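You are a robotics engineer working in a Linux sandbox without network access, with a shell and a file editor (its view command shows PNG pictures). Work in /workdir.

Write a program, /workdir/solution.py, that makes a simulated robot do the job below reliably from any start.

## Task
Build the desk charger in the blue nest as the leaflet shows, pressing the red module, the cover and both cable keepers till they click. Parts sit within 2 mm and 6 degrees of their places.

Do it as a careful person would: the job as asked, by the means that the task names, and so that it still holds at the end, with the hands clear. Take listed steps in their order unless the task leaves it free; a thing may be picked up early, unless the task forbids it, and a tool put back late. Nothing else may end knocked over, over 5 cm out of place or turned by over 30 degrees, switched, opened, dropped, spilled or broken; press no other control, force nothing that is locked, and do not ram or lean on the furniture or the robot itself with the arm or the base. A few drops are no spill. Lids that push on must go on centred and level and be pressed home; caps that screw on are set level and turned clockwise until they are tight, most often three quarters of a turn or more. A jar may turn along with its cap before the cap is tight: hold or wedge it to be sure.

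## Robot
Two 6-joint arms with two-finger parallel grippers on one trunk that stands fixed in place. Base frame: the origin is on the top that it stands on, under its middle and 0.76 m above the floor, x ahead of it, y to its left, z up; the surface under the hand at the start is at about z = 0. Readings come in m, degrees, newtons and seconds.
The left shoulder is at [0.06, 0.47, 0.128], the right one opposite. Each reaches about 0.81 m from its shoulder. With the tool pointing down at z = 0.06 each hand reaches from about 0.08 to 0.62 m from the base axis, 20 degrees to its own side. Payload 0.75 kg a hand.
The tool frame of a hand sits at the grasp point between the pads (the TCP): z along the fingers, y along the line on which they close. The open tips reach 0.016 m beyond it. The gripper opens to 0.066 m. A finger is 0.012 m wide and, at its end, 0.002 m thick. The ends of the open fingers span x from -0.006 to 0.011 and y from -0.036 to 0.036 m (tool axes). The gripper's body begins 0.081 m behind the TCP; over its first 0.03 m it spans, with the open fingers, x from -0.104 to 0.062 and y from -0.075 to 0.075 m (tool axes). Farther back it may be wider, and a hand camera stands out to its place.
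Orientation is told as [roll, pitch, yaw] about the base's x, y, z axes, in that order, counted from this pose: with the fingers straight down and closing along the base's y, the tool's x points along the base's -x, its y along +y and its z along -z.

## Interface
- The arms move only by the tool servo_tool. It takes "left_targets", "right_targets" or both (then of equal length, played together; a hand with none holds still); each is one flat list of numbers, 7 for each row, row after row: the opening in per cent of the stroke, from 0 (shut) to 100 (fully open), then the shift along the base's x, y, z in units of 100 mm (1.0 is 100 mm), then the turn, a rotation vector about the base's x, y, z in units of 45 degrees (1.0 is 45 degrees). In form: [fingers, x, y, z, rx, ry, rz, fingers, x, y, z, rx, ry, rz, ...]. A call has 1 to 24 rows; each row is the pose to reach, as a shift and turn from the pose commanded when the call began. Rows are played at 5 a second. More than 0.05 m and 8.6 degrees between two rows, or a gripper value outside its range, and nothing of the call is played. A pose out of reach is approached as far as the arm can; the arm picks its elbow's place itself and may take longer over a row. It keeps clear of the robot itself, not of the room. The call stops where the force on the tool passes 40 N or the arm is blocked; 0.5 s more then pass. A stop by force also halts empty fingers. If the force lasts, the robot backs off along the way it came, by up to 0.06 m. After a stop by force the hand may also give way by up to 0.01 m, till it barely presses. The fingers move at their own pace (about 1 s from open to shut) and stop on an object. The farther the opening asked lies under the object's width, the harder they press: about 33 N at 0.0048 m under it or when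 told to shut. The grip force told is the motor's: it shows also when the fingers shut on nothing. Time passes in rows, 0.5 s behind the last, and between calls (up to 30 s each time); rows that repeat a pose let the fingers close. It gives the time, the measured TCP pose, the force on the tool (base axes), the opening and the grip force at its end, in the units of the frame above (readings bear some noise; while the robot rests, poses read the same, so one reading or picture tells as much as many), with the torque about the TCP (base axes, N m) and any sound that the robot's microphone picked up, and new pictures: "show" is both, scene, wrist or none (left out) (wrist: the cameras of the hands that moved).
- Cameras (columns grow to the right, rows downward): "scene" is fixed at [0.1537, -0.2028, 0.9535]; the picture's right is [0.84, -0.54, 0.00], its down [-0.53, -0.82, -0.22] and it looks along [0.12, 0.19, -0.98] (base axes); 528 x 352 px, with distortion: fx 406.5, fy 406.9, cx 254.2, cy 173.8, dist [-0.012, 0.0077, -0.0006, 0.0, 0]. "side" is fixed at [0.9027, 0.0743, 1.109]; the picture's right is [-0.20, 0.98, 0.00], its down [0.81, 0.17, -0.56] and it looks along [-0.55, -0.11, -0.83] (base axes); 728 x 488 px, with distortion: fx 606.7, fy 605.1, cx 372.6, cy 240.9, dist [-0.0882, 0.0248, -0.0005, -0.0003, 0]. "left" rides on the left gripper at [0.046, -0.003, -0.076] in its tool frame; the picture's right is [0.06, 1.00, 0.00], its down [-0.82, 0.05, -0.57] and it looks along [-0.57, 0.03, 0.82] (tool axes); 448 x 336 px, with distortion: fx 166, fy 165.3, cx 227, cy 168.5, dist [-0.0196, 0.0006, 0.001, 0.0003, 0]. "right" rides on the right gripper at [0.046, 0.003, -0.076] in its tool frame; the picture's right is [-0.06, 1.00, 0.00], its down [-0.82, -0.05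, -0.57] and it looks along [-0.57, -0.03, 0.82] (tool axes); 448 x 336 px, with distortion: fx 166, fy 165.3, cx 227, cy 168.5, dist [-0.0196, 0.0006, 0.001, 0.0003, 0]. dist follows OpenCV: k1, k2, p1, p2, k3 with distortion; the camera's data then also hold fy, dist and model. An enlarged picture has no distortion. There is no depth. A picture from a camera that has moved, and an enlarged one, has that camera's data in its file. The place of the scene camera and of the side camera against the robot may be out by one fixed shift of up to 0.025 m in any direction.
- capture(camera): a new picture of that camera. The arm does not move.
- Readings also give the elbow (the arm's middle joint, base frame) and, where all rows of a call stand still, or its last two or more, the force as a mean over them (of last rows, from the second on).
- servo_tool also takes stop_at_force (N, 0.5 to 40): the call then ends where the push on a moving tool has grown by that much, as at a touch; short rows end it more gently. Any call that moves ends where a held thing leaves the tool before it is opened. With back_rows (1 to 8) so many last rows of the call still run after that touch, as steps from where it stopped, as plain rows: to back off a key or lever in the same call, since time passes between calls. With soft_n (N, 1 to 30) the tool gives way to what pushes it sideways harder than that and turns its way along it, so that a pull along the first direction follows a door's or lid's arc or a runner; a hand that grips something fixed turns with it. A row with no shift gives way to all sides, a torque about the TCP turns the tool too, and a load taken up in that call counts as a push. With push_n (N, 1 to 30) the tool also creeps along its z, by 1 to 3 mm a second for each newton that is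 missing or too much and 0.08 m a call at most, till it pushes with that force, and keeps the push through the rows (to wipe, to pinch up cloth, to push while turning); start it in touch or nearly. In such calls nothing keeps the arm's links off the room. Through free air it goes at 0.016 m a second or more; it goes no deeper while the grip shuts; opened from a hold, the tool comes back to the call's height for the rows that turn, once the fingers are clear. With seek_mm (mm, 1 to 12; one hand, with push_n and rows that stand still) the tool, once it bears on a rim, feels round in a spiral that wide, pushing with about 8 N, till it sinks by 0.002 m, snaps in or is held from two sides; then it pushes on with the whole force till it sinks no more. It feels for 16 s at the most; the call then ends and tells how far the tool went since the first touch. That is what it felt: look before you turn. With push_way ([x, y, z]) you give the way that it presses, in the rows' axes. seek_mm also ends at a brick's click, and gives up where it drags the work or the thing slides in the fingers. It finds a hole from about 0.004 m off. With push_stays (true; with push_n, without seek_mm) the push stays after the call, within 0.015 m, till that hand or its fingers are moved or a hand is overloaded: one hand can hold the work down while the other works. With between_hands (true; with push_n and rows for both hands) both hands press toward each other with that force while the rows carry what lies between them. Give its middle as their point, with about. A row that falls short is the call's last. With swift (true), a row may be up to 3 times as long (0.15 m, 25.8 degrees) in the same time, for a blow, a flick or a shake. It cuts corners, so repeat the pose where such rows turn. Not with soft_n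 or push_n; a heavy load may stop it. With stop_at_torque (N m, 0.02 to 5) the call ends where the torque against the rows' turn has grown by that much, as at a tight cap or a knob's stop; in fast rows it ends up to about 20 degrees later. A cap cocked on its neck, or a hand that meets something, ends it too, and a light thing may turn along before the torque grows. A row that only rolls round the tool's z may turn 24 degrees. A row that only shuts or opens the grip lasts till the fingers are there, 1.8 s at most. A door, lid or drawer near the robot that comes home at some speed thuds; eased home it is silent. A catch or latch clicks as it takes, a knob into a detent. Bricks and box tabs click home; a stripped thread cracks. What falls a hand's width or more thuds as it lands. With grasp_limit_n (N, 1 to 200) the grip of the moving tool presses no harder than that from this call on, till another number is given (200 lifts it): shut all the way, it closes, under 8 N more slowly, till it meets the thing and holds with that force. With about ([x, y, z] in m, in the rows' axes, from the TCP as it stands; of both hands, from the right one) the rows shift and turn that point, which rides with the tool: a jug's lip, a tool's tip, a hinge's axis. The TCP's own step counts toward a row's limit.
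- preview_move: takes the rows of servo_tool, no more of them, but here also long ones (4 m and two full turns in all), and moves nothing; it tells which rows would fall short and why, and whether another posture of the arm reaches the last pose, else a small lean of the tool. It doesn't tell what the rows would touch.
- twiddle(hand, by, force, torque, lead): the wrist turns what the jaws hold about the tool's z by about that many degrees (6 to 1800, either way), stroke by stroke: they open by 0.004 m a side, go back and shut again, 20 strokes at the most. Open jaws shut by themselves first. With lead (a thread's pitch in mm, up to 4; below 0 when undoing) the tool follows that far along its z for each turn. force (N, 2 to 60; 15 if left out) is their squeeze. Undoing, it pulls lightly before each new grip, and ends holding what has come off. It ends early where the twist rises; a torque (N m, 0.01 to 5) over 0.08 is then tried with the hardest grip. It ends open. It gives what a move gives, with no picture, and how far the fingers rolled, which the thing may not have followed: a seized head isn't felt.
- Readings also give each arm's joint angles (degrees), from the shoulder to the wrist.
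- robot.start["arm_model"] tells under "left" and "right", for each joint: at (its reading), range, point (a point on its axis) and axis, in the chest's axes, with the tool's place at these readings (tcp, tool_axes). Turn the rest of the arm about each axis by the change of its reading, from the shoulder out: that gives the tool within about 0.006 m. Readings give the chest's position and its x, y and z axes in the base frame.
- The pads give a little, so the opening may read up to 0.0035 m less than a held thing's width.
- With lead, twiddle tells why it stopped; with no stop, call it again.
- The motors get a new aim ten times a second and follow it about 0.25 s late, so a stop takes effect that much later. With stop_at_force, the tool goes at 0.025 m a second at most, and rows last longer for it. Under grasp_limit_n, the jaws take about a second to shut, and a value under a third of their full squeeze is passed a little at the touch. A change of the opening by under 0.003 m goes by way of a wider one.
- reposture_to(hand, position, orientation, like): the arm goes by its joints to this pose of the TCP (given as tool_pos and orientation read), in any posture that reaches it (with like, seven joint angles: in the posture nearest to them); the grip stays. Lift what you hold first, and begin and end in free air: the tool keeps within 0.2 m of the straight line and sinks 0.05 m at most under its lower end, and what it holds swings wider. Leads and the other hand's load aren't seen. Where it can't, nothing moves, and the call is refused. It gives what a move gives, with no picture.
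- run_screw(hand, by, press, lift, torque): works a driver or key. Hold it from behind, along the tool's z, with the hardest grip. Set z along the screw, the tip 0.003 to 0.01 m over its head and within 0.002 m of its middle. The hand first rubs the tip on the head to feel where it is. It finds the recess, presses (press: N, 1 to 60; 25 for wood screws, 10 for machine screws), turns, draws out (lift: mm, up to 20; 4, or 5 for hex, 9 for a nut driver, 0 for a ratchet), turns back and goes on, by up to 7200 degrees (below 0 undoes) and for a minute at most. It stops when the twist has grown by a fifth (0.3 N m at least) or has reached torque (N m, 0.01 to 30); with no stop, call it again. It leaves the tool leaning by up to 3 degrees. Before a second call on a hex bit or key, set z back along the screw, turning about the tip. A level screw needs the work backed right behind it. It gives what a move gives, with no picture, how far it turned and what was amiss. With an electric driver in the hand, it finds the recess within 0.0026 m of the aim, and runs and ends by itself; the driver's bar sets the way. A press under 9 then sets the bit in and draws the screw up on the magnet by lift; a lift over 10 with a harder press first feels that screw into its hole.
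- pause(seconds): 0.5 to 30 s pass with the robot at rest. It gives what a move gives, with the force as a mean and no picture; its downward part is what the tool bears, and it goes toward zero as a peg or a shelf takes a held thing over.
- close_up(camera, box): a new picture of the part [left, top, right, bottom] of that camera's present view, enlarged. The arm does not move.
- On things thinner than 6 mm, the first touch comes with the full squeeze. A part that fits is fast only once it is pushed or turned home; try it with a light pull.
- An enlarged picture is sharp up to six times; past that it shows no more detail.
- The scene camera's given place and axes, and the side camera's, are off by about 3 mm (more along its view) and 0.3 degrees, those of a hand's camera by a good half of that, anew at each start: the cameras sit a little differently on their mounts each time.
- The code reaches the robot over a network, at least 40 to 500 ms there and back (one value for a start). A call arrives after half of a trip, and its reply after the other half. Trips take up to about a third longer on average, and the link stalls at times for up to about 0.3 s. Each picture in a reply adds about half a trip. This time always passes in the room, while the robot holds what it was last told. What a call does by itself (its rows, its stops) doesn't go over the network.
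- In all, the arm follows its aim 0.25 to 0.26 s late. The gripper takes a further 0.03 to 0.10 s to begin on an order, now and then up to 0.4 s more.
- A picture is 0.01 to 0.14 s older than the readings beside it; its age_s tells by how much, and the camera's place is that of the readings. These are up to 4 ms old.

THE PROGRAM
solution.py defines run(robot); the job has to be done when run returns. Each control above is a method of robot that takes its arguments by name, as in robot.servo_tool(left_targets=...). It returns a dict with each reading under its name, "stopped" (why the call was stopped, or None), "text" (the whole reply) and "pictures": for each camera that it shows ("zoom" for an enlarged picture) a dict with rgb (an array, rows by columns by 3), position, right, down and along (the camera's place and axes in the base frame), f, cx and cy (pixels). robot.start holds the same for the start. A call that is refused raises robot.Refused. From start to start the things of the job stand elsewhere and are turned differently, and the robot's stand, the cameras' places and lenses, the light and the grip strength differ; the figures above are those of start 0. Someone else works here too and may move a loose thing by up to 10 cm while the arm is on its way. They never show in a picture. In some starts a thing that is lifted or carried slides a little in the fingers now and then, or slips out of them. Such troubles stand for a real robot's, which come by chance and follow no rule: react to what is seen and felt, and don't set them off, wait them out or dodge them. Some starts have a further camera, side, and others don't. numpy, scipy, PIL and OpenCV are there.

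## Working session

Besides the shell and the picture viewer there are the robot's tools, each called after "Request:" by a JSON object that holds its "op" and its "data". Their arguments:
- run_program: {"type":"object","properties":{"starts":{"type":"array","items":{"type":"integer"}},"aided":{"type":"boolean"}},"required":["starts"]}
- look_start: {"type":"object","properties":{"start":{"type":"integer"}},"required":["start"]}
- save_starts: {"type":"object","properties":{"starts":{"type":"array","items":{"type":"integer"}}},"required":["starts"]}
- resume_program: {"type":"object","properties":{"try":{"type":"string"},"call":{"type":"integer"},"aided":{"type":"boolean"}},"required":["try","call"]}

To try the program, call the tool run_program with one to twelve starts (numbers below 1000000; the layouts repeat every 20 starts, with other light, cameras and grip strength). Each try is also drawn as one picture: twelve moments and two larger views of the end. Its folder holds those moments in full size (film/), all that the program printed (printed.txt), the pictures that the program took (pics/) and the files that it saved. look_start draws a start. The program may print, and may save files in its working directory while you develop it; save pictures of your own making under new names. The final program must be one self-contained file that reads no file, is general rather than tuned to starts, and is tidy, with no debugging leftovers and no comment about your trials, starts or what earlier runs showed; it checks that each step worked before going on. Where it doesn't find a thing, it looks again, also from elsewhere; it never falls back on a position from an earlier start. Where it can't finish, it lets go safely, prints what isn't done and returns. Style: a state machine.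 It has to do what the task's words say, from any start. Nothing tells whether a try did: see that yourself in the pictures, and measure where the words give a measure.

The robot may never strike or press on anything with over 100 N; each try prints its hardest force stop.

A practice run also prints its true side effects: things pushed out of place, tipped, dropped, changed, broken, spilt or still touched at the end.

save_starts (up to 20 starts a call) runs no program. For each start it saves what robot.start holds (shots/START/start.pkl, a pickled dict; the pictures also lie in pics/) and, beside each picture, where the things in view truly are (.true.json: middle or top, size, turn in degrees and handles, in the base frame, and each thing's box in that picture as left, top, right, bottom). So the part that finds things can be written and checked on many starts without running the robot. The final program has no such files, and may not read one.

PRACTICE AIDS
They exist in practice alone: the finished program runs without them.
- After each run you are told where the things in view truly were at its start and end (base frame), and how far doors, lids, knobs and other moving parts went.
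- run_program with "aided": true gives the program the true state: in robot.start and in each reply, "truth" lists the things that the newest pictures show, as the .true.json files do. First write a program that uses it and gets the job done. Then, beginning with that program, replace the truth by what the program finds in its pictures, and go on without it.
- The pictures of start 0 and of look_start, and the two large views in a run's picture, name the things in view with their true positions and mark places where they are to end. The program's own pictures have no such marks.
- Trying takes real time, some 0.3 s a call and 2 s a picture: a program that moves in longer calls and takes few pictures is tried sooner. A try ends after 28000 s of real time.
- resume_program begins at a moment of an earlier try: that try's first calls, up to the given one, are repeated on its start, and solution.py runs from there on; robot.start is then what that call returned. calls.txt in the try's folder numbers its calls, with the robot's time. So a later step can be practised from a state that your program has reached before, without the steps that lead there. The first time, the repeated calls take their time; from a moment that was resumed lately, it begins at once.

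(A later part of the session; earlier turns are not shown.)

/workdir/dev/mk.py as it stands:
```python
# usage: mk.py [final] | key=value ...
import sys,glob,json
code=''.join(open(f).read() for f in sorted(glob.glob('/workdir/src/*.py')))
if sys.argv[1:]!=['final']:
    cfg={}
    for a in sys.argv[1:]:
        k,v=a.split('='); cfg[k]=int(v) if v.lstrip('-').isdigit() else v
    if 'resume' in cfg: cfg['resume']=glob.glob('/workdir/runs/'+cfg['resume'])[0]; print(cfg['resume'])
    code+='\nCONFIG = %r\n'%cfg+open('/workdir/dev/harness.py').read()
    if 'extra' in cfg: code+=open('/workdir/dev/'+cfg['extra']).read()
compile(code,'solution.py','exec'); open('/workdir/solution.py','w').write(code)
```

```bash
cd /workdir && sed -n 1,30p runs/035_start1029/log.txt | cut -c1-160; echo; grep -n -B14 -A14 "search t=" runs/035_start1021/log.txt | cut -c1-150; echo; grep -n -B10 -A12 "search t=" runs/035_start1024/log.txt | cut -c1-150; grep -E "plan |>>" runs/035_start1018/log.txt | cut -c1-130
```

```text
   anchor 1 left [ 0.   0.1  0.1 -0.   0.   0.1]
     mv 3 l free to [-112.6  371.6  201.3] miss [0.61 1.6  1.3 ] F [ 2.9  2.3 -1.1] w 66.2
   anchor 4 right [-0.2 -0.2 -0.1  0.   0.   0. ]
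     mv 6 r free to [-112.6 -370.1  201.2] miss [ 0.61 -0.1   1.2 ] F [-0.1  2.7  0.9] w 65.8
STATE 6 lower housing survey t=13 real=17
     mv 16 l free to [186.9  70.  173.6] miss [-1.02  1.12 -0.63] F [-3.2  7.6 -4.1] w 66.2
   nest [189.44  52.79  10.5 ] moved [-3.44  9.39  0.01  0.   -0.    1.73]
   track 0018 FM OK sup [0.77] inn [ 0.59  2.38  1.23  0.1   0.1  -0.13] z 1.6
   track 0018 FP OK sup [0.89] inn [-0.12 -0.49 -0.32  0.12 -0.08  0.39] z 1.5
     mv 19 l free to [194.23  73.    98.48] miss [ 1.15 -1.41 -1.03] F [ 1.6 -3.3 -1.2] w 66.2
   track 0020 NEST NO sup [0.13] inn [-1.03 -0.09  1.36  1.35 -3.11 -0.33] z -1.0
     mv 21 l free to [178.13  75.29 173.31] miss [ 0.05  0.13 -0.88] F [-0.2  4.4 -3.6] w 66.2
   nest [160.03  85.14  10.51] moved [-29.04  33.81   0.01  -0.    -0.    -0.95]
     mv 23 l free to [137.56  85.59  98.42] miss [ 0.94 -0.53 -1.1 ] F [-0.3 -1.3 -1.5] w 66.2
   track 0024 NEST OK sup [0.76] inn [ 0.91 -0.46  1.6  -0.25 -0.14 -0.43] z 2.7
     mv 25 l free to [146.48  63.67  98.73] miss [-0.76  0.42 -0.82] F [-0.4  1.2 -1.3] w 66.2
   track 0026 NEST OK sup [0.83] inn [-0.06  0.59  0.36  0.5  -0.26  0.06] z 1.6
     mv 27 l free to [381.08  70.77 187.83] miss [ 1.58  0.77 -1.72] F [-2.2  2.7 -3.4] w 66.2
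   enter HOUSING [465. 195.  22.] yaw -90 tilt 1
   enter COVER [465.  67.  21.] yaw -90 tilt 1
   enter BOARD [463. -45.  23.] yaw -91 tilt 2
   enter MODULE [418. 309.   3.] yaw 45 tilt 88
   enter INLET [524. -69.  11.] yaw 117 tilt 0
   enter KEEPER [246. 323.   8.] yaw 63 tilt 1
   enter COOLER [386. -36.  25.] yaw 90 tilt 1
   enter ORANGE_PORT [386. 144.  22.] yaw -12 tilt 179
   enter GUIDE [203. 244.  15.] yaw 6 tilt 2
   enter BLUE_PORT [350. 101.  23.] yaw -161 tilt 1
   enter KEEPER [352. -72.  20.] yaw 33 tilt 1
STATE 28 lower housing find t=38 real=197

191-   track 0141 NEST OK sup [0.88] inn [-0.29 -0.65 -0.9   0.27  0.3  -0.19] z 3.0
192-   track 0141 GUIDE OK sup [0.39 0.39] inn [ 1.1   0.41  1.11  0.32 -1.67 -1.3 ] z 0.9
193-     mv 142 l free to [231.95 -46.31  93.21] miss [ 0.61  0.63 -0.63] F [-0.6  2.2 -2. ] w 66.1
194-   track 0143 HOUSING OK sup [0.55 0.55] inn [ 0.72 -1.6  -0.05 -0.54  0.19 -0.7 ] z 3.6
195-   track 0143 NEST OK sup [0.88] inn [ 0.09 -0.36 -0.4   0.04  0.09  0.3 ] z 2.4
196-   track 0143 BOARD OK sup [0.64] inn [-0.19  0.06  0.2   0.    0.01  0.08] z 0.8
197-   track 0143 GUIDE OK sup [0.6 0.6] inn [ 0.3   0.15  1.09 -0.44 -0.23 -0.29] z 1.4
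198-   misfit [ 0.21  0.28  0.15 -0.18 -0.23 -0.89]
199-STATE 143 light guide accept t=269 real=483
200-STATE 143 cooling block find t=269 real=483
201-     mv 145 l free to [-111.87  376.66  200.33] miss [0.29 0.5  0.7 ] F [ 2.3  0.9 -0.5] w 66.1
202-     mv 146 r free to [ 269.04 -192.44   69.04] miss [-0.73 -1.33 -1.75] F [ 0.3 -0.1 -1.7] w 65.9
203-     mv 148 r free to [ 281.5  -179.36   70.68] miss [-0.55  0.88  0.11] F [-1.7 -0.3 -1.2] w 65.9
204-   lose COOLER [ 275. -185.    9.]
205:STATE 149 cooling block search t=286 real=509
206-     mv 151 r free to [-112.36 -370.58  197.86] miss [1.09 0.21 0.7 ] F [ 3.  -1.7 -1.2] w 65.9
207-   track top TRAY OK sup [0.7] inn [-0.45 -0.08  4.41 -0.07 -0.11 -0.25] z 1.9
208-   nest [225.36 -28.25  10.45] moved [-0.92  0.34 -0.04 -0.01 -0.03  0.11]
209-   lose INLET [515. 116.   7.]
210-   lose KEEPER [327.  22.  18.]
211-   lose KEEPER [ 370. -129.   18.]
212-   enter COOLER [ 217. -210.    5.] yaw 138 tilt 90
213-   enter INLET [514. 116.  10.] yaw 52 tilt 0
214-   enter KEEPER [ 369. -129.   20.] yaw 94 tilt 1
215-   enter KEEPER [326.  21.  20.] yaw 1 tilt 1
216-STATE 160 cooling block find t=296 real=545
217-     mv 161 r free to [ 211.2  -214.94   65.9 ] miss [-1.41  1.16 -0.67] F [ 0.7  2.2 -0.4] w 65.9
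218-     mv 163 r free to [ 223.09 -202.43   65.65] miss [ 0.28  0.12 -0.94] F [-0.5  0.8 -1.3] w 65.9
219-   adopt 0164 COOLER [ 216.07 -209.42    5.  ] yaw -37.5 tilt 90.0 sup [0.81 0.83] z [4.81 4.76]

353-   track 0255 HOUSING OK sup [0.53 0.53] inn [-0.37 -0.22  1.38 -0.37  0.12 -0.03] z 2.7
354-   track 0255 BOARD OK sup [0.53] inn [ 0.08  0.16  0.26  0.25  0.27 -0.05] z 1.4
355-   track 0255 NEST OK sup [0.77] inn [ 0.47  0.52 -0.71  0.34  0.44  0.19] z 3.2
356-   track 0255 MODULE OK sup [0.53 0.54] inn [-0.24  0.59  0.29 -0.02  0.98 -0.43] z 1.8
357-   misfit [ 0.12 -0.05 -0.07 -0.24 -0.44 -0.39]
358-STATE 255 red module accept t=585 real=1045
359-STATE 255 mains inlet find t=585 real=1045
360-     mv 256 l free to [494.74 300.41  68.24] miss [-1.09 -0.81 -1.42] F [-1.9 -0.1 -1.5] w 66.0
361-     mv 258 l free to [477.04 333.87  60.95] miss [ 0.54 -0.59  0.84] F [ 2.  -0.9 -0.2] w 66.0
362-   lose INLET [497. 308.  10.]
363:STATE 259 mains inlet search t=596 real=1061
364-     mv 261 l free to [-115.97  365.36  199.21] miss [ 3.27  1.65 -1.66] F [ 3.8  2.7 -5.5] w 66.0
365-   track top TRAY OK sup [0.7] inn [ 0.22  0.2   0.28  0.47 -0.29  0.31] z 2.3
366-   nest [187.71 -33.76  10.48] moved [ 0.06  0.02 -0.02  0.01 -0.02 -0.02]
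367-   lose KEEPER [ 235. -148.    8.]
368-   lose KEEPER [419. 201.   7.]
369-   enter KEEPER [ 235. -148.    8.] yaw 69 tilt 7
370-   enter KEEPER [419. 201.   8.] yaw 65 tilt 0
371-   enter INLET [351. 145.  22.] yaw 115 tilt 1
372-STATE 273 mains inlet find t=607 real=1103
373-     mv 275 l free to [346.14 150.16  80.66] miss [ 0.98  1.77 -1.24] F [-0.5  0.9 -1. ] w 66.0
374-     mv 277 l free to [349.55 138.3   79.97] miss [-0.43 -0.49 -0.43] F [-1.3  1.3 -2.1] w 66.0
375-   adopt 0278 INLET [350.96 146.14  20.44] yaw 114.8 tilt 0.9 sup [0.71 0.7 ] z [20.48 20.15]
   plan 0.23 left w 58 final lean 1/0 tip [-0.  -0.   8.5] goal [178.32  56.44  15.94]
   plan 0.44 right w 21.700000000000003 final lean 15/15 tip [-21.     1.55   5.2 ] goal [177.72  54.75  22.67]
   plan 0.09 left w 12 final lean 1/0 tip [ 0.  0. 11.] goal [202.2   69.64  20.18]
   plan 9.45 right w 30 stage lean 30/30 tip [ 2.8  -0.   16.85] goal [138.74 -96.5    5.  ]
   plan 5.31 left w 30 final lean 45/45 tip [-1.06 -0.   18.18] goal [178.71  55.1   20.27]
   plan 12.25 right w 26 stage lean 1/0 tip [-1.5  0.  18. ] goal [210.47 -65.5    2.95]
   plan 9.02 right w 26 stage lean 1/0 tip [-1.5 -0.  18. ] goal [200.47 -75.5    2.95]
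   plan 7.23 left w 26 final lean 45/45 tip [ 2.12  0.   17.12] goal [191.81  60.2   24.52]
   plan 0.71 left w 26.0 final lean 0/0 tip [-3.   0.  13.5] goal [134.44  37.66  22.86]
   plan 4.96 right w 21.0 stage lean 0/0 tip [ 6.   0.  10.5] goal [ 225.25 -119.09    9.05]
   plan 3.46 right w 21.0 stage lean 45/45 tip [1.06 0.   9.44] goal [ 220. -120.   -0.]
   plan 0.37 right w 18.1 final lean 0/0 tip [-0.  -0.   7.5] goal [230.08  61.39  22.77]
   plan 6.46 left w 21.0 stage lean 15/15 tip [ 0.  -0.  10.5] goal [229.09 -54.75   9.05]
   plan 4.60 right w 21.0 stage lean 45/45 tip [1.06 0.   9.44] goal [220. -60.  -0.]
   plan 1.88 left w 18.1 final lean 15/15 tip [-0.    1.16 14.85] goal [220.26  85.32  22.84]
   plan 0.37 left w 58 final lean 0/0 tip [-0.  -0.   5.5] goal [179.53  55.82  33.77]
   plan 0.15 left w 14 final lean 0/0 tip [0.  0.  6.5] goal [171.92  53.12  49.  ]
   plan 0.31 right w 26 final lean 0/0 tip [0.  0.  6.5] goal [149.98  44.19  48.96]
>> The charger is built.
>> END done 11 calls 601 t=1210 real=2088 cpu=175
```

```bash
cd /workdir && python dev/mk.py final && wc solution.py && grep -n -i -E "open\(|pickle|truth|debug|trial|start [0-9]|TODO|harness|import " solution.py; grep -n "print(" solution.py; cat src/a_geom.py src/b_model.py
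```

```text
  2742  16902 137768 solution.py
9:import collections
10:import functools
11:import itertools
13:import cv2
14:import numpy as np
15:from scipy.spatial import ConvexHull
16:from scipy.spatial.transform import Rotation
2256:                print(f'{self.step.name}: {trouble}')
2682:            print(f'{step.name}: it may have come loose')
2736:                print(f'{heading}: ' + ', '.join(step.name for step in steps))
2738:            print('The charger is built.')
"""Builds the desk charger in the blue nest.

The things are found by fitting solid models of them to the edges in the pictures. A Kalman filter joins
these measurements and so learns the errors of the arms and cameras as well. The state machine, Job, is
at the end of the file.

Lengths are in mm and angles in degrees unless said otherwise; a pose is a 4x4 matrix.
"""
import collections
import functools
import itertools

import cv2
import numpy as np
from scipy.spatial import ConvexHull
from scipy.spatial.transform import Rotation

cv2.setNumThreads(1)

# ---------------------------------------------------------------- poses

X, Y, Z = np.eye(3)
DOWN = np.diag([-1.0, 1.0, -1.0])


def unit(v):
    return v / (np.linalg.norm(v, axis=-1, keepdims=True) + 1e-12)


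def rot(vector):
    """The rotation matrix of a rotation vector."""
    return cv2.Rodrigues(np.radians(np.array(vector, float)))[0]


def rotvec(R):
    return Rotation.from_matrix(R).as_rotvec(degrees=True)


def angle(R):
    return float(np.degrees(np.arccos(np.clip((np.trace(R[:3, :3]) - 1) / 2, -1, 1))))


def spin(axis, degrees):
    """The rotations about one axis by an array of angles."""
    cross = np.cross(axis, -np.eye(3))
    a = np.radians(degrees)[..., None, None]
    return np.eye(3) + np.sin(a) * cross + (1 - np.cos(a)) * (cross @ cross)


def pose(R=np.eye(3), p=(0, 0, 0)):
    T = np.zeros(max(np.shape(R)[:-2], np.shape(p)[:-1], key=len) + (4, 4))
    T[..., :3, :3], T[..., :3, 3], T[..., 3, 3] = R, p, 1
    return T


def shift(x, y, z):
    return pose(p=(x, y, z))


def turn(axis, degrees):
    return pose(rot(np.asarray(axis, float) * degrees))


def inv(T):
    return pose(T[:3, :3].T, -T[:3, :3].T @ T[:3, 3])


def apply(T, points):
    return np.asarray(points, float) @ T[:3, :3].T + T[:3, 3]


def nudged(T, step):
    """T shifted by step[:3] and turned about its origin by step[3:], in the outer frame's axes."""
    return pose(rot(step[3:]) @ T[:3, :3], T[:3, 3] + step[:3])


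def gap(A, B):
    """The step that nudges B onto A."""
    return np.r_[A[:3, 3] - B[:3, 3], rotvec(A[:3, :3] @ B[:3, :3].T)]


def lever(arm):
    """Turns a step about one point into the same motion told about a point that far from it."""
    M = np.eye(6)
    M[:3, 3:] = np.radians(np.cross(np.eye(3), arm).T)
    return M


def both(R):
    """Turns both halves of a step, the shift and the turn, by a pose's rotation."""
    return np.kron(np.eye(2), R[:3, :3])


def aligning(a, b):
    """The least rotation that takes direction a to direction b."""
    axis = np.cross(a, b)
    size = np.linalg.norm(axis)
    return rot((axis / size if size > 1e-9 else unit(np.cross(a, X + 2 * Y))) * np.degrees(np.arctan2(size, a @ b)))


def yaw_of(T):
    return float(np.degrees(np.arctan2(T[1, 0], T[0, 0])))


def tilt_of(T):
    return float(np.degrees(np.arccos(np.clip(T[2, 2], -1, 1))))


# ---------------------------------------------------------------- solid models

class Solid:
    """A convex body. Without a colour it is a cut; with paint it only colours what is there."""

    def __init__(self, points, colour, fillet=0.0, paint=False):
        self.points, self.colour, self.fillet, self.paint = np.array(points, float), colour, fillet, paint

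    def prepare(self):
        """Works out the planes, triangles and edges of the hull."""
        hull = ConvexHull(self.points)
        _, first, face = np.unique(np.round(hull.equations, 3) + 0.0, axis=0, return_index=True, return_inverse=True)
        self.planes, face = hull.equations[first], face.ravel()
        self.low, self.high = self.points.min(0), self.points.max(0)
        self.triangles = [(corners, face[i]) for i, corners in enumerate(hull.simplices)]
        self.edges = [(*self.points[np.delete(corners, k)], face[i])
                      for i, corners in enumerate(hull.simplices)
                      for k, j in enumerate(hull.neighbors[i]) if face[i] < face[j]]

    def holds(self, points):
        """The indices of the points that lie inside."""
        near = np.flatnonzero(((points >= self.low - 1e-6) & (points <= self.high + 1e-6)).all(1))
        return near[(points[near] @ self.planes[:, :3].T + self.planes[:, 3] <= 1e-6).all(1)]


def outline(u, v, radius=0.0, steps=4):
    """The corners of a rectangle with rounded corners; a number for u or v is a half width."""
    (u0, u1), (v0, v1) = [(-s, s) if np.isscalar(s) else sorted(s) for s in (u, v)]
    if not radius:
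        return np.array([(u1, v1), (u0, v1), (u0, v0), (u1, v0)])
    centres = outline((u0 + radius, u1 - radius), (v0 + radius, v1 - radius))
    return np.array([np.add(c, radius * np.array([np.cos(a), np.sin(a)]))
                     for k, c in enumerate(centres) for a in np.pi / 2 * (k + np.linspace(0, 1, steps + 1))])


def circle(u, v, radius, steps=20):
    a = np.linspace(0, 2 * np.pi, steps, endpoint=False)
    return np.c_[u + radius * np.cos(a), v + radius * np.sin(a)]


def loft(layers, colour, axis=2, **options):
    """The solid through (outline, height) layers stacked along an axis."""
    return Solid(np.vstack([np.insert(shape, axis, height, axis=1) for shape, height in layers]), colour, **options)


def box(x, y, z, colour, radius=0.0, **options):
    return loft([(outline(x, y, radius), h) for h in ((-z, z) if np.isscalar(z) else z)], colour, **options)


def lathe(x, y, profile, colour, steps=20, **options):
    """The solid of revolution about an upright axis through a profile of (radius, height)."""
    return loft([(circle(x, y, r, steps), h) for r, h in profile], colour, **options)


class Model:
    """Solids laid over one another in order, with samples of the edges and faces that result."""

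    RING = np.radians(np.arange(2.5, 360, 5))

    def __init__(self, solids, spacing, cell):
        self.solids, self.spacing, self.cell = solids, spacing, cell
        for solid in solids:
            solid.prepare()
        self.colours = sorted({s.colour for s in solids if s.colour})
        corners = np.vstack([s.points for s in solids if s.colour and not s.paint])
        self.hull = corners[ConvexHull(corners).vertices]
        self.low, self.high = corners.min(0), corners.max(0)
        self.size = float(np.linalg.norm(self.high - self.low))
        self.middle = (self.low + self.high) / 2
        self.sample_edges(spacing)
        self.sample_faces(spacing * 1.5)
        self.fill_grid()

    def material(self, points):
        """The index of each point's colour, or -1 in the air."""
        found = np.full(len(points), -1, np.int8)
        for solid in self.solids:
            inside = solid.holds(points)
            if solid.paint:
                inside = inside[found[inside] >= 0]
            found[inside] = self.colours.index(solid.colour) if solid.colour else -1
        return found

    def sample_edges(self, spacing):
        """Spreads points along the solids' edges, and keeps those where the surface bends or changes colour."""
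        rows = []
        for solid in self.solids:
            for a, b, face in solid.edges:
                length = np.linalg.norm(a - b)
                count = max(1, round(length / spacing))
                if length > 0.15:
                    edge = *(b - a) / length, *solid.planes[face, :3], length / count, solid.fillet
                    rows += [(*(a * (1 - t) + b * t), *edge) for t in (np.arange(count) + 0.5) / count]
        rows = np.array(rows)
        point, along, u = rows[:, 0:3], rows[:, 3:6], rows[:, 6:9]
        v = np.cross(along, u)

        def around(a):
            return np.cos(a)[..., None] * u[:, None] + np.sin(a)[..., None] * v[:, None]

        ring = self.material((point[:, None] + 0.12 * around(self.RING[None])).reshape(-1, 3)).reshape(len(rows), -1)
        air = ring < 0
        begins, ends = air & ~np.roll(air, 1, 1), air & ~np.roll(air, -1, 1)
        first, last, each = begins.argmax(1), ends.argmax(1), np.arange(len(rows))
        sides = np.c_[ring[each, first - 1], ring[each, (last + 1) % len(self.RING)]]
        bend = air.sum(1) * 5 - 180
        normals = around(np.c_[self.RING[first] + np.radians(87.5), self.RING[last] - np.radians(87.5)])
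        crease = (np.abs(bend) > 33) | (sides[:, 0] != sides[:, 1])
        keep = (begins.sum(1) == 1) & (crease | (bend > 7))
        _, once = np.unique(np.round(point[keep] / 0.1), axis=0, return_index=True)
        keep = np.flatnonzero(keep)[np.sort(once)]
        self.point, self.along, self.normals = point[keep], along[keep], normals[keep]
        self.crease, self.convex, self.sides = crease[keep], bend[keep] > 7, sides[keep]
        self.length, self.fillet = rows[keep, 9], rows[keep, 10] * (bend[keep] > 33)

    def sample_faces(self, spacing):
        """Spreads points over the solids' faces, and keeps those on the surface."""
        points, normals = [], []
        for solid in self.solids:
            for corners, face in solid.triangles if not solid.paint else ():
                a, b, c = solid.points[corners]
                k = np.arange(int(np.linalg.norm(np.cross(b - a, c - a)) / 2 / spacing ** 2 + 0.7))
                uv = (0.5 + np.outer(k + 1, (0.7548776662, 0.5698402910))) % 1
                uv[uv.sum(1) > 1] = 1 - uv[uv.sum(1) > 1]
                points.append(a + uv @ [b - a, c - a])
                normals.append(np.tile(solid.planes[face, :3] * (1 if solid.colour else -1), (len(k), 1)))
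        points, normals = np.vstack(points), np.vstack(normals)
        inner = self.material(points - 0.05 * normals)
        keep = (inner >= 0) & (self.material(points + 0.05 * normals) < 0)
        self.skin, self.skin_normal, self.skin_colour = points[keep], normals[keep], inner[keep]

    def fill_grid(self):
        """Marks the cells of a grid that lie inside the model."""
        shape = np.ceil((self.high - self.low) / self.cell).astype(int) + 2
        self.corner = self.low - self.cell
        self.grid = np.zeros(shape, bool)
        for solid in self.solids:
            if solid.paint:
                continue
            low = np.clip(((solid.low - self.corner) / self.cell).astype(int), 0, shape - 1)
            high = np.clip(((solid.high - self.corner) / self.cell).astype(int) + 1, 1, shape)
            cells = np.stack(np.mgrid[low[0]:high[0], low[1]:high[1], low[2]:high[2]], -1).reshape(-1, 3)
            for chunk in np.array_split(cells, len(cells) // 50000 + 1):
                self.grid[tuple(chunk[solid.holds(self.corner + (chunk + 0.5) * self.cell)].T)] = bool(solid.colour)

    def filled(self, points):
        cells = ((points - self.corner) / self.cell).astype(np.int32)
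        np.clip(cells, 0, np.array(self.grid.shape) - 1, out=cells)
        return self.grid[cells[..., 0], cells[..., 1], cells[..., 2]]

    def hides(self, points, eye):
        """Whether the model lies between each point and the eye, both in the model's frame."""
        ray = unit(eye - points) + 1e-9
        a, b = (self.low - points) / ray, (self.high - points) / ray
        enter = np.maximum(np.minimum(a, b).max(1), 1.5 * self.cell)
        leave = np.minimum(np.maximum(a, b).min(1), np.linalg.norm(eye - points, axis=1))
        hit = np.zeros(len(points), bool)
        through = np.flatnonzero(leave > enter)
        if len(through):
            span = (leave - enter)[through]
            steps = np.linspace(0, 1, int(np.clip(span.max() / (2 * self.cell), 4, 60)), dtype=np.float32)
            reach = (enter[through, None] + span[:, None] * steps).astype(np.float32)
            path = points[through, None].astype(np.float32) + reach[..., None] * ray[through, None].astype(np.float32)
            hit[through] = self.filled(path).any(1)
        return hit

    def edges_seen(self, eye):
        """The edge samples that show from the eye.

        Returns their indices, their places, which of them are outlines, the way out of the model
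        at each, and the colours that show beside them.
        """
        ray = unit(eye - self.point)
        facing = np.einsum('nkj,nj->nk', self.normals, ray)
        rim = self.convex & ((facing > 0).sum(1) == 1)
        seen = np.flatnonzero(rim | (self.crease & (facing > 0).all(1)))
        normals, ray, rim = self.normals[seen], ray[seen], rim[seen]
        middle = unit(normals.sum(1))
        grazing = unit(np.cross(self.along[seen], ray))
        grazing *= np.sign((grazing * middle).sum(1))[:, None]
        outward = np.where(rim[:, None], grazing, middle)
        depth = 1 / np.maximum((middle * normals[:, 0]).sum(1), 0.3)
        points = self.point[seen] + self.fillet[seen, None] * (outward - middle * depth[:, None])
        clear = ~self.hides(self.point[seen] + self.cell * outward, eye)
        colours = np.where(facing[seen] > 0, self.sides[seen], self.sides[seen, ::-1])
        return seen[clear], points[clear], rim[clear], outward[clear], colours[clear]

    def faces_seen(self, eye):
        """The indices of the surface samples that show from the eye."""
        seen = np.flatnonzero((self.skin_normal * unit(eye - self.skin)).sum(1) > 0.2)
        return seen[~self.hides(self.skin[seen] + self.cell * self.skin_normal[seen], eye)]
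```

```bash
cd /workdir && sed -n 1,104p src/c_parts.py; cat src/e_find.py
```

```text
# ---------------------------------------------------------------- the things of the job

SIDES = (-1, 1)
NEST_FLOOR, TRAY_TOP = 16.0, 12.0


def nest_solids():
    pocket = outline(56.6, 29.5, 4.9)
    return [box(80, 45, (0, 12.3), 'steel', fillet=0.4),
            box(68.45, 39.35, (12.3, 21), 'navy', 4.1, fillet=0.4),
            loft([(pocket, NEST_FLOOR), (pocket, 21)], None),
            loft([(pocket, 17.6), (outline(58.2, 31.2, 4.9), 21)], None)]


def tray_solids():
    return [box(175, 100, (0, TRAY_TOP), 'steel', 8, fillet=0.5)]


def housing_solids():
    """An open box with three gaps in its end walls, and two rails and two posts for the board."""
    solids = [box(56, 29, (0, 20), 'white', 4.65, fillet=0.5),
              box(53.1, 26.1, (6.3, 20), None, 2.3),
              box(39.3, 26.1, (3.2, 6.3), None),
              box((-56, -53.1), 11.05, (6.3, 20), None)]
    for s in SIDES:
        solids += [box((53.1, 56), (4.55 * s, 21.55 * s), (6.3, 20), None),
                   box(34.85, (15.85 * s, 22.25 * s), (3.2, 6.3), 'white')]
    return solids + [lathe(31.1 * s, -18, [(1.95, 6.3), (1.95, 10.9), (0.55, 14.8)], 'white', 12) for s in SIDES]


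def board_solids():
    """The board with its holes, chips, transformer, the module's socket and three capacitors."""
    holes = [(-31, -18, 2.4), (31, -18, 2.4), (27, 4, 2.4), (-1, -10, 1.45), (-1, 10, 1.45)]
    chips = [(-16, 18, 3, 1.5, 'black'), (21, -12, 2, 2, 'black'), (-18, -18, 2.5, 2, 'black'),
             (12, 18, 0.85, 1.5, 'gold'), (29, -9, 0.8, 1.5, 'gold'), (-10, -18, 0.8, 1.5, 'gold')]
    solids = [box(36, 23, (0, 1.6), 'green', 2.1)]
    solids += [box((x - a, x + a), (y - a, y + a), (0, 1.6), None) for x, y, a in holes]
    solids += [box((x - a, x + a), (y - b, y + b), (1.6, 2.2), colour) for x, y, a, b, colour in chips]
    solids += [box((-28.9, -13.1), (5.4 * s, 10.9 * s), (1.6, 20.85), 'yellow', fillet=1) for s in SIDES]
    solids += [box((-31.85, -10.15), 5.4, (1.6, 21.25), 'black'),
               box((9.5, 16.5), 11.95, (1.6, 6.55), 'black'),
               box((11.62, 14.38), 9.55, (1.6, 6.55), None)]
    for x in (-31, 22, 31):
        solids += [lathe(x, 18, [(3.3, 1.6), (3.3, 12.5)], 'black', 16, fillet=0.5),
                   lathe(x, 18, [(2.9, 12.2), (2.9, 12.5)], 'metal', 16, paint=True)]
    return solids


def guide_solids():
    return [lathe(0, 0, [(6, 3.9), (6, 26)], 'mint', 24, fillet=0.4),
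            lathe(0, 0, [(0.65, 0), (1.85, 2.7), (1.85, 3.9)], 'mint pin', 12),
            lathe(0, 0, [(2.5, 26), (2.5, 27.6), (0.85, 32)], 'mint tip', 12)]


def cooler_solids():
    fins = [box((1.35 * s, 5 * s), (y - 0.73, y + 0.73), (4, 26), 'metal')
            for s in SIDES for y in np.linspace(-14.27, 14.27, 7)]
    pins = [lathe(0, 10 * s, [(0.2, 0), (1, 2.3), (1, 4)], 'metal pin', 10) for s in SIDES]
    return [box(1.35, 15, (4, 26), 'metal'), *fins, *pins]


def module_solids():
    chips = [box((0.8 * s, 2.7 * s), 8, (4.7, 16.8), 'black') for s in SIDES]
    return [box(2.95, 13, (18.1, 22), 'red', fillet=0.4),
            box(0.8, 13, (4.5, 18.1), 'red'),
            box(0.8, 9.1, (0, 4.5), 'gold'), *chips]


def block_solids(colour, half):
    """The inlet or a port block: grooved for the housing's wall, with two pads on its top."""
    pads = [box((-8.2, -4.47), (3.17 * s, 4.95 * s), (20.7, 21), 'brass pad', paint=True) for s in SIDES]
    return [box((-9.05, 3.92), half, (0, 21), colour, fillet=0.3),
            box((3.92, 7.7), half - 2.37, (0, 21), colour),
            box((7.7, 9.05), half, (0, 21), colour, fillet=0.3), *pads]


def cover_solids():
    """A lid with three gaps in its end walls, a hole for the light guide and two for the keepers."""
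    solids = [box(56, 29, (2.6, 18), 'white', 4.9, fillet=0.6),
              box(53.6, 26.6, (0, 16), None, 2.7),
              box(40, 25.8, (0, 16), 'white'),
              box((-56, -53.6), 10.9, (0, 11), None),
              box((23.7, 30.4), (0.65, 7.35), (16, 18), None)]
    solids += [box((53.6, 56), (4.6 * s, 21.4 * s), (0, 11), None) for s in SIDES]
    return solids + [box((x - 2.7, x + 2.7), 5.25, (16, 18), None) for x in (-32, -8)]


def keeper_solids():
    return [box(7, 13, (2.95, 16), 'grey', 3.05, fillet=0.3),
            box(2.25, 4.9, (0, 2.95), 'grey peg', fillet=0.4),
            box(7, 0.96, (12, 16), None),
            loft([(circle(0, 12, 2.5, 14), x) for x in (-7, 7)], None, axis=0)]


def finger_solids(s):
    tip, root = outline((-2.2, 7.9), (0.1 * s, 1.7 * s)), outline((-21.3, 17.9), (5.4 * s, 24.7 * s))
    return [loft([(tip, 16), (root, -36)], 'black')]


class Kind:
    """What is known about one sort of thing, in its own frame; z is up when it is fitted.



# ---------------------------------------------------------------- recognising things

# For each colour: its hue and how far that may be off, and its ranges of saturation and value.
# In a model, a second word after the colour marks a detail that counts on its own.
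SHADES = {
    'black': (0, 180, 0.0, 0.3, 0.0, 0.36),
    'grey': (0, 180, 0.0, 0.2, 0.14, 0.68),
    'metal': (0, 180, 0.0, 0.24, 0.12, 1.0),
    'steel': (0, 180, 0.0, 0.24, 0.33, 1.0),
    'white': (0, 180, 0.0, 0.24, 0.4, 1.0),
    'blue': (219, 12, 0.3, 1.0, 0.15, 1.0),
    'navy': (223, 12, 0.28, 1.0, 0.15, 0.85),
    'red': (0, 10, 0.35, 1.0, 0.15, 1.0),
    'orange': (24, 8, 0.5, 1.0, 0.2, 1.0),
    'gold': (42, 14, 0.25, 1.0, 0.3, 1.0),
    'yellow': (53, 10, 0.38, 1.0, 0.2, 1.0),
    'green': (134, 18, 0.2, 1.0, 0.1, 0.9),
    'mint': (124, 16, 0.27, 0.6, 0.3, 1.0),
    'brass': (88, 51, 0.25, 1.0, 0.1, 1.0),
    'gleam': (45, 40, 0.03, 0.3, 0.7, 1.0),
    'glare': (0, 180, 0.0, 0.27, 0.8, 1.0),
}
# How some colours look where they mirror the lamps, and how much that counts.
SHEENS = {'black': ('grey', 0.7), 'gold': ('gleam', 1.0), 'brass': ('glare', 1.0)}


def likeness(rgb, colour, lenience=1.0):
    """How well each pixel, in an array of rows, suits the colour: 0 to 1."""
    colour = colour.split()[0]
    hue, off, s0, s1, v0, v1 = SHADES[colour]
    h, s, v = np.moveaxis(cv2.cvtColor(rgb / np.float32(255), cv2.COLOR_RGB2HSV), -1, 0)
    miss = np.maximum.reduce([(np.abs((h - hue + 180) % 360 - 180) - off) / 10, (s0 - s) / 0.1,
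                              (s - s1) / 0.1 * np.minimum(v / 0.25 / lenience, 1) ** 2, (v0 - v) / 0.1,
                              (np.minimum(v, 1) - v1) / 0.1])
    sheen, credit = SHEENS.get(colour, (None, 0))
    return np.clip(1 - miss / lenience, credit and credit * likeness(rgb, sheen, lenience), 1)


def colour_match(view, model, T):
    """The share of the visible surface that has the right colour, and a bonus for each colour seen."""
    eye = apply(inv(T), view.camera[:3, 3])
    index = model.faces_seen(eye)
    index = index[view.free(apply(T, model.skin[index]))]
    if len(index) < 5:
        return 0.0, 0.0
    rgb = view.sample(view.rgb, view.project(apply(T, model.skin[index]))[0][None])
    weight = (model.skin_normal[index] * unit(eye - model.skin[index])).sum(1)
    total, bonus = 0.0, 0.0
    for k, colour in enumerate(model.colours):
        mine = model.skin_colour[index] == k
        if mine.any():
            match, area = likeness(rgb[:, mine], colour)[0] @ weight[mine], weight[mine].sum()
            total += match
            bonus += (match / area - 0.5) * min(1.0, area / 4) * (4 if 'pad' in colour else 1)
    return total / weight.sum(), bonus


class Sighting:
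    """A pose of a thing, and how well one picture bears it out.

    share: how much of its edges is in view. support: how much of that is found.
    colour: how much of its surface has the right colour. score: all of this in one number.
    """

    def __init__(self, view, model, T):
        self.T, self.support, self.colour, self.score = T, 0.0, 0.0, -9.0
        contour = Contour(view, model, T, 700)
        self.share = contour.share
        if len(contour.index) > 5:
            contour.lay(T)
            contour.search(4)
            found, lengths = contour.support(), contour.weight * contour.length / contour.weight.sum()
            self.support = found @ lengths / contour.length
            self.colour, bonus = colour_match(view, model, T)
            for k, colour in enumerate(model.colours):
                detail = lengths * (contour.colours == k).any(1) * (' ' in colour)
                bonus += 2.5 * (found - 0.4) @ detail / max(detail.sum(), 14)
            extent = np.sqrt(contour.length / (5 * model.size))
            self.score = (self.support - 0.3) * extent + 0.5 * (self.colour - 1) + 0.1 * bonus


def lying_ways(kind, step, rests=None):
    """The distinct rotations in which the thing may rest on a level surface."""
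    ways = []
    for up in kind.rests if rests is None else rests:
        period = 360 / len(kind.twins) if abs(up[2]) > 0.5 else 360
        ways += [rot(Z * yaw) @ aligning(up, Z) for yaw in np.arange(0, period, step)]
    return ways


def twin_near(kind, T, near):
    """Of the poses in which the thing looks the same as in T, the one nearest to another."""
    return min((T @ twin for twin in kind.twins), key=lambda U: angle(U @ inv(near)))


def distinct(kind, poses, most):
    """The first so many of the poses that are not much the same as an earlier one."""
    kept = []
    for T in poses:
        middle = apply(T, kind.model.middle)
        if all(np.linalg.norm(middle - apply(U, kind.model.middle)) > 0.25 * kind.model.size
               or angle(twin_near(kind, T, U) @ inv(U)) > 17 for U in kept):
            kept.append(T)
        if len(kept) == most:
            break
    return kept


def edge_widths(size):
    """The rounds of a fit that starts far off, for a thing that is so many pixels large."""
    return [width for width in (14, 9, 6, 4, 2.5, 1.6) if width < 0.04 * size] + [1.0]


def recognise(view, kind, place, reach, room=None, firmness=(0,) * 6):
    """The likeliest poses of a thing whose middle is within reach of a place, best first.

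    room: what the thing may lie or lean on; without it, it is flat on the table.
    firmness: for each axis, how much the fit keeps to the resting pose that it starts from.
    """
    model, floors = kind.model, room.floors(place, reach + 0.3 * kind.model.size) if room else [0]
    scale = view.f / view.project(np.array([place[0], place[1], max(floors)]))[1]
    matcher, widths = Matcher(view, 80 / (scale * model.size)), edge_widths(scale * model.size)

    def matched(poses, span, most):
        ranked = matcher.ranked(model, poses, span * scale)
        return distinct(kind, (T for T in ranked if not room or room.bears(model, T)), most)

    def fitted(poses):
        hold = np.diag(np.add([0.02, 0.02, 0.05, 0.02, 0.02, 0.01], firmness))
        doubt = np.diag(np.square([1, 1, 1.3, 1.2, 1.2, 3]))
        for rank, T in enumerate(poses):
            fits = [fit(model, T, [view], widths, (T, hold), 300)]
            if rank < 4 and not any(firmness):
                fits.append(fit(model, anneal(model, T, view, doubt, rank), [view], widths[-3:], (T, hold), 300))
            yield Sighting(view, model, max(fits, key=lambda found: found[1])[0])

    level = [kind.resting(R, place, floor) for R in lying_ways(kind, 10) for floor in floors]
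    found = list(fitted(matched(level, reach, 8)))
    if len(floors) > 1 and max([0] + [s.support for s in found]) < 0.68:
        flat = distinct(kind, matcher.ranked(model, level[::len(floors)], reach * scale), 4)
        leaning = [kind.resting(rot(rot(Z * way) @ X * lean) @ T[:3, :3], apply(T, model.middle), min(floors))
                   for T in flat for way in range(0, 360, 45) for lean in (17, 34)]
        found += fitted(matched(leaning, 0.25 * model.size, 5))
    found.sort(key=lambda s: -s.score)
    kept = distinct(kind, [s.T for s in found], 5)
    return [s for s in found if any(s.T is T for T in kept)]


def colour_patches(view, model, place, reach, room):
    """Where the best patches of a thing's main colour near a place would put its middle."""
    tint = likeness(view.rgb, model.colours[np.bincount(model.skin_colour).argmax()]) > 0.9
    for finger in view.source.holder.fingers():
        tint &= ~silhouette(view, apply(finger.pose, finger.kind.model.hull), 0)
    size = model.size * view.f / view.project(place)[1]
    tint = cv2.GaussianBlur(tint.astype(np.float32), (0, 0), 0.15 * size)
    tint *= silhouette(view, place + box(reach + 8, reach + 8, (-10, 25), None, reach).points, 0)
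    for _ in range(3):
        pixel = np.unravel_index(tint.argmax(), tint.shape)[::-1]
        if tint.max() > 0.15:
            line = (view.on_level(pixel, height) for height in range(70, 0, -2))
            yield next(point for point in line if point[2] < room.height(point, 3) + 7)
        cv2.circle(tint, tuple(map(int, pixel)), int(size / 2), 0, -1)


def recognise_fallen(view, kind, place, reach, room):
    """The likeliest poses of a small thing that may lie at any angle near a place, in a view from the hand."""
    model = kind.model
    size = model.size * view.f / view.project(place)[1]
    matcher, widths = Matcher(view, 55 / size), edge_widths(size)
    headings, heights = np.arange(70) * 137.5 % 360, np.linspace(-0.99, 0.99, 70)
    ups = [rot(Z * heading) @ (np.sqrt(1 - z * z), 0, z)
           for heading, z in zip(headings, heights) if heading < max(360 / len(kind.twins), 45)]
    ways = [rot(Z * yaw) @ aligning(up, Z) for up in ups for yaw in range(0, 360, 18)]
    hold, found = np.diag([0.02] * 3 + [0.005] * 3), []
    for spot in colour_patches(view, model, place, reach, room):
        ranked = matcher.ranked(model, [pose(R, spot - R @ model.middle) for R in ways], size / 5)
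        for seed, T in enumerate(distinct(kind, ranked, 14)):
            swing = lever(T[:3, 3] - apply(T, model.middle)) * (2, 2, 4, 7, 7, 7)
            fits = [fit(model, T, [view], widths, (T, hold), 300),
                    fit(model, anneal(model, T, view, swing @ swing.T, seed), [view], widths[-3:], (T, hold), 300)]
            found.append(Sighting(view, model, max(fits, key=lambda result: result[1])[0]))
    return [seen for seen in found if seen.score > 0.05 and not room.buries(model, seen.T)]


def weighed(views, kind, poses, expected, trust):
    """Rival accounts of how a thing lies, best first; each is a sighting in each view, near one of the poses.

    The trust is added to the merit of an account in which the thing is turned as expected.
    """
    model = kind.model

    def sighted(view, T, mm):
        middle, doubt = apply(T, model.middle), np.diag([mm ** 2] * 3 + [3.0 ** 2] * 3)
        for ray in (unit(middle - other.camera[:3, 3]) for other in (view, views[-1])):
            doubt[:3, :3] += 2 * mm ** 2 * np.outer(ray, ray)
        doubt = lever(T[:3, 3] - middle) @ doubt @ lever(T[:3, 3] - middle).T
        starts = [T] + [anneal(model, T, view, doubt, seed) for seed in range(2)]
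        fits = [fit(model, start, [view], (2.5, 1.6, 1.0), (T, np.linalg.inv(doubt)), 300) for start in starts]
        return Sighting(view, model, max(fits, key=lambda found: found[1])[0])

    def merit(rival):
        turned = angle(twin_near(kind, rival[-1].T, expected) @ inv(expected))
        return sum(seen.score for seen in rival) + trust * (turned < 35)

    rivals = [[sighted(view, T, 1.8) for view in views] for T in distinct(kind, poses, 5)]
    for best in sorted(rivals, key=merit)[-1:]:
        rivals += [[sighted(view, seen.T @ flip, 0.7) for view, seen in zip(views, best)] for flip in kind.flips]
    rivals.sort(key=merit, reverse=True)
    kept = distinct(kind, [rival[-1].T for rival in rivals], 3)
    return [(merit(rival), rival) for rival in rivals if any(rival[-1].T is T for T in kept)]


def silhouette(view, points, margin):
    """The pixels within the margin, in mm, of the hull of some points."""
    hull = cv2.convexHull(view.project(points)[0].astype(np.int32))
    mask = cv2.fillConvexPoly(np.zeros(view.shape[::-1], np.uint8), hull, 1)
    size = np.ones((2 * round(abs(margin) * view.f / view.camera[2, 3]) + 1,) * 2)
    return (cv2.dilate if margin > 0 else cv2.erode)(mask, size) > 0


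def foreign(view, tray):
    """The pixels of a top view that show neither the bare mat nor the bare tray."""
    red, green, blue = np.moveaxis(view.rgb, -1, 0)
    mat = (green > 1.04 * red + 1) & (green > 0.97 * blue) & (green > 1.03 * (red + blue) / 2 + 1)
    edges = np.sqrt((view.dx ** 2 + view.dy ** 2).sum(2)) > 5 + 0.04 * green
    hull = apply(tray.pose, TRAY.model.hull)
    top, whole = silhouette(view, hull[hull[:, 2] > TRAY_TOP / 2], -2), silhouette(view, hull, 2)
    found = np.where(whole, edges & top, edges | ~mat).astype(np.uint8)
    return cv2.morphologyEx(found, cv2.MORPH_CLOSE, cv2.getStructuringElement(cv2.MORPH_ELLIPSE, (11, 11))) > 0


def likely_places(view, kind, most, strange=None):
    """The places in a top view where the thing's edges and colours match best.

    strange: the pixels that nothing explains so far; a small thing has to be an island of them.
    """
    model, scale = kind.model, view.f / view.camera[2, 3]
    matcher = Matcher(view, 6.6 / np.sqrt(model.size) / scale)
    shape = np.round(view.shape * matcher.zoom).astype(int)
    width = 0.13 * model.size * scale * matcher.zoom

    def blurred(image, widths=1):
        small = cv2.resize(image.astype(np.float32), tuple(shape), interpolation=cv2.INTER_AREA)
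        return cv2.GaussianBlur(small, (0, 0), widths * width)

    shares = np.bincount(model.skin_colour, minlength=len(model.colours)) / len(model.skin)
    weight = sum(np.minimum(blurred(likeness(view.rgb, colour, 1.5), 1 if share > 0.9 else 1.6), 0.6 * share)
                 for colour, share in zip(model.colours, shares)) ** 2 / 0.36
    if strange is not None:
        weight *= np.minimum(blurred(strange) / 0.6, 1) * np.clip(1.3 - 1.8 * blurred(strange, 5), 0, 1)
    edges, cell = np.zeros_like(weight), int(0.21 * view.f * matcher.zoom)
    for u, v in itertools.product(range(0, shape[0], cell), range(0, shape[1], cell)):
        area = edges[v:v + cell, u:u + cell]
        if weight[v:v + cell, u:u + cell].max() > 0.25 * weight.max():
            place = view.on_level((np.array([u, v]) + cell / 2) / matcher.zoom, 10)
            for R in lying_ways(kind, 100 / np.sqrt(model.size)):
                T = kind.resting(R, place, 0 if kind in (NEST, TRAY) else TRAY_TOP / 2)
                middle = view.project(apply(T, model.middle))[0]
                first = np.array([u, v]) - np.round((middle + 0.5) * matcher.zoom - 0.5).astype(int)
                np.maximum(area, matcher.scores(model, T, first, area.shape[::-1]), out=area)
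    merit, places = edges * weight, []
    while len(places) < most and merit.max() > 0.03:
        pixel = np.unravel_index(merit.argmax(), merit.shape)[::-1]
        places.append(view.on_level((np.array(pixel) + 0.5) / matcher.zoom - 0.5, 0.5 * (TRAY_TOP + model.middle[2])))
        cv2.circle(merit, tuple(map(int, pixel)), int(4 * width), 0, -1)
    return places
```

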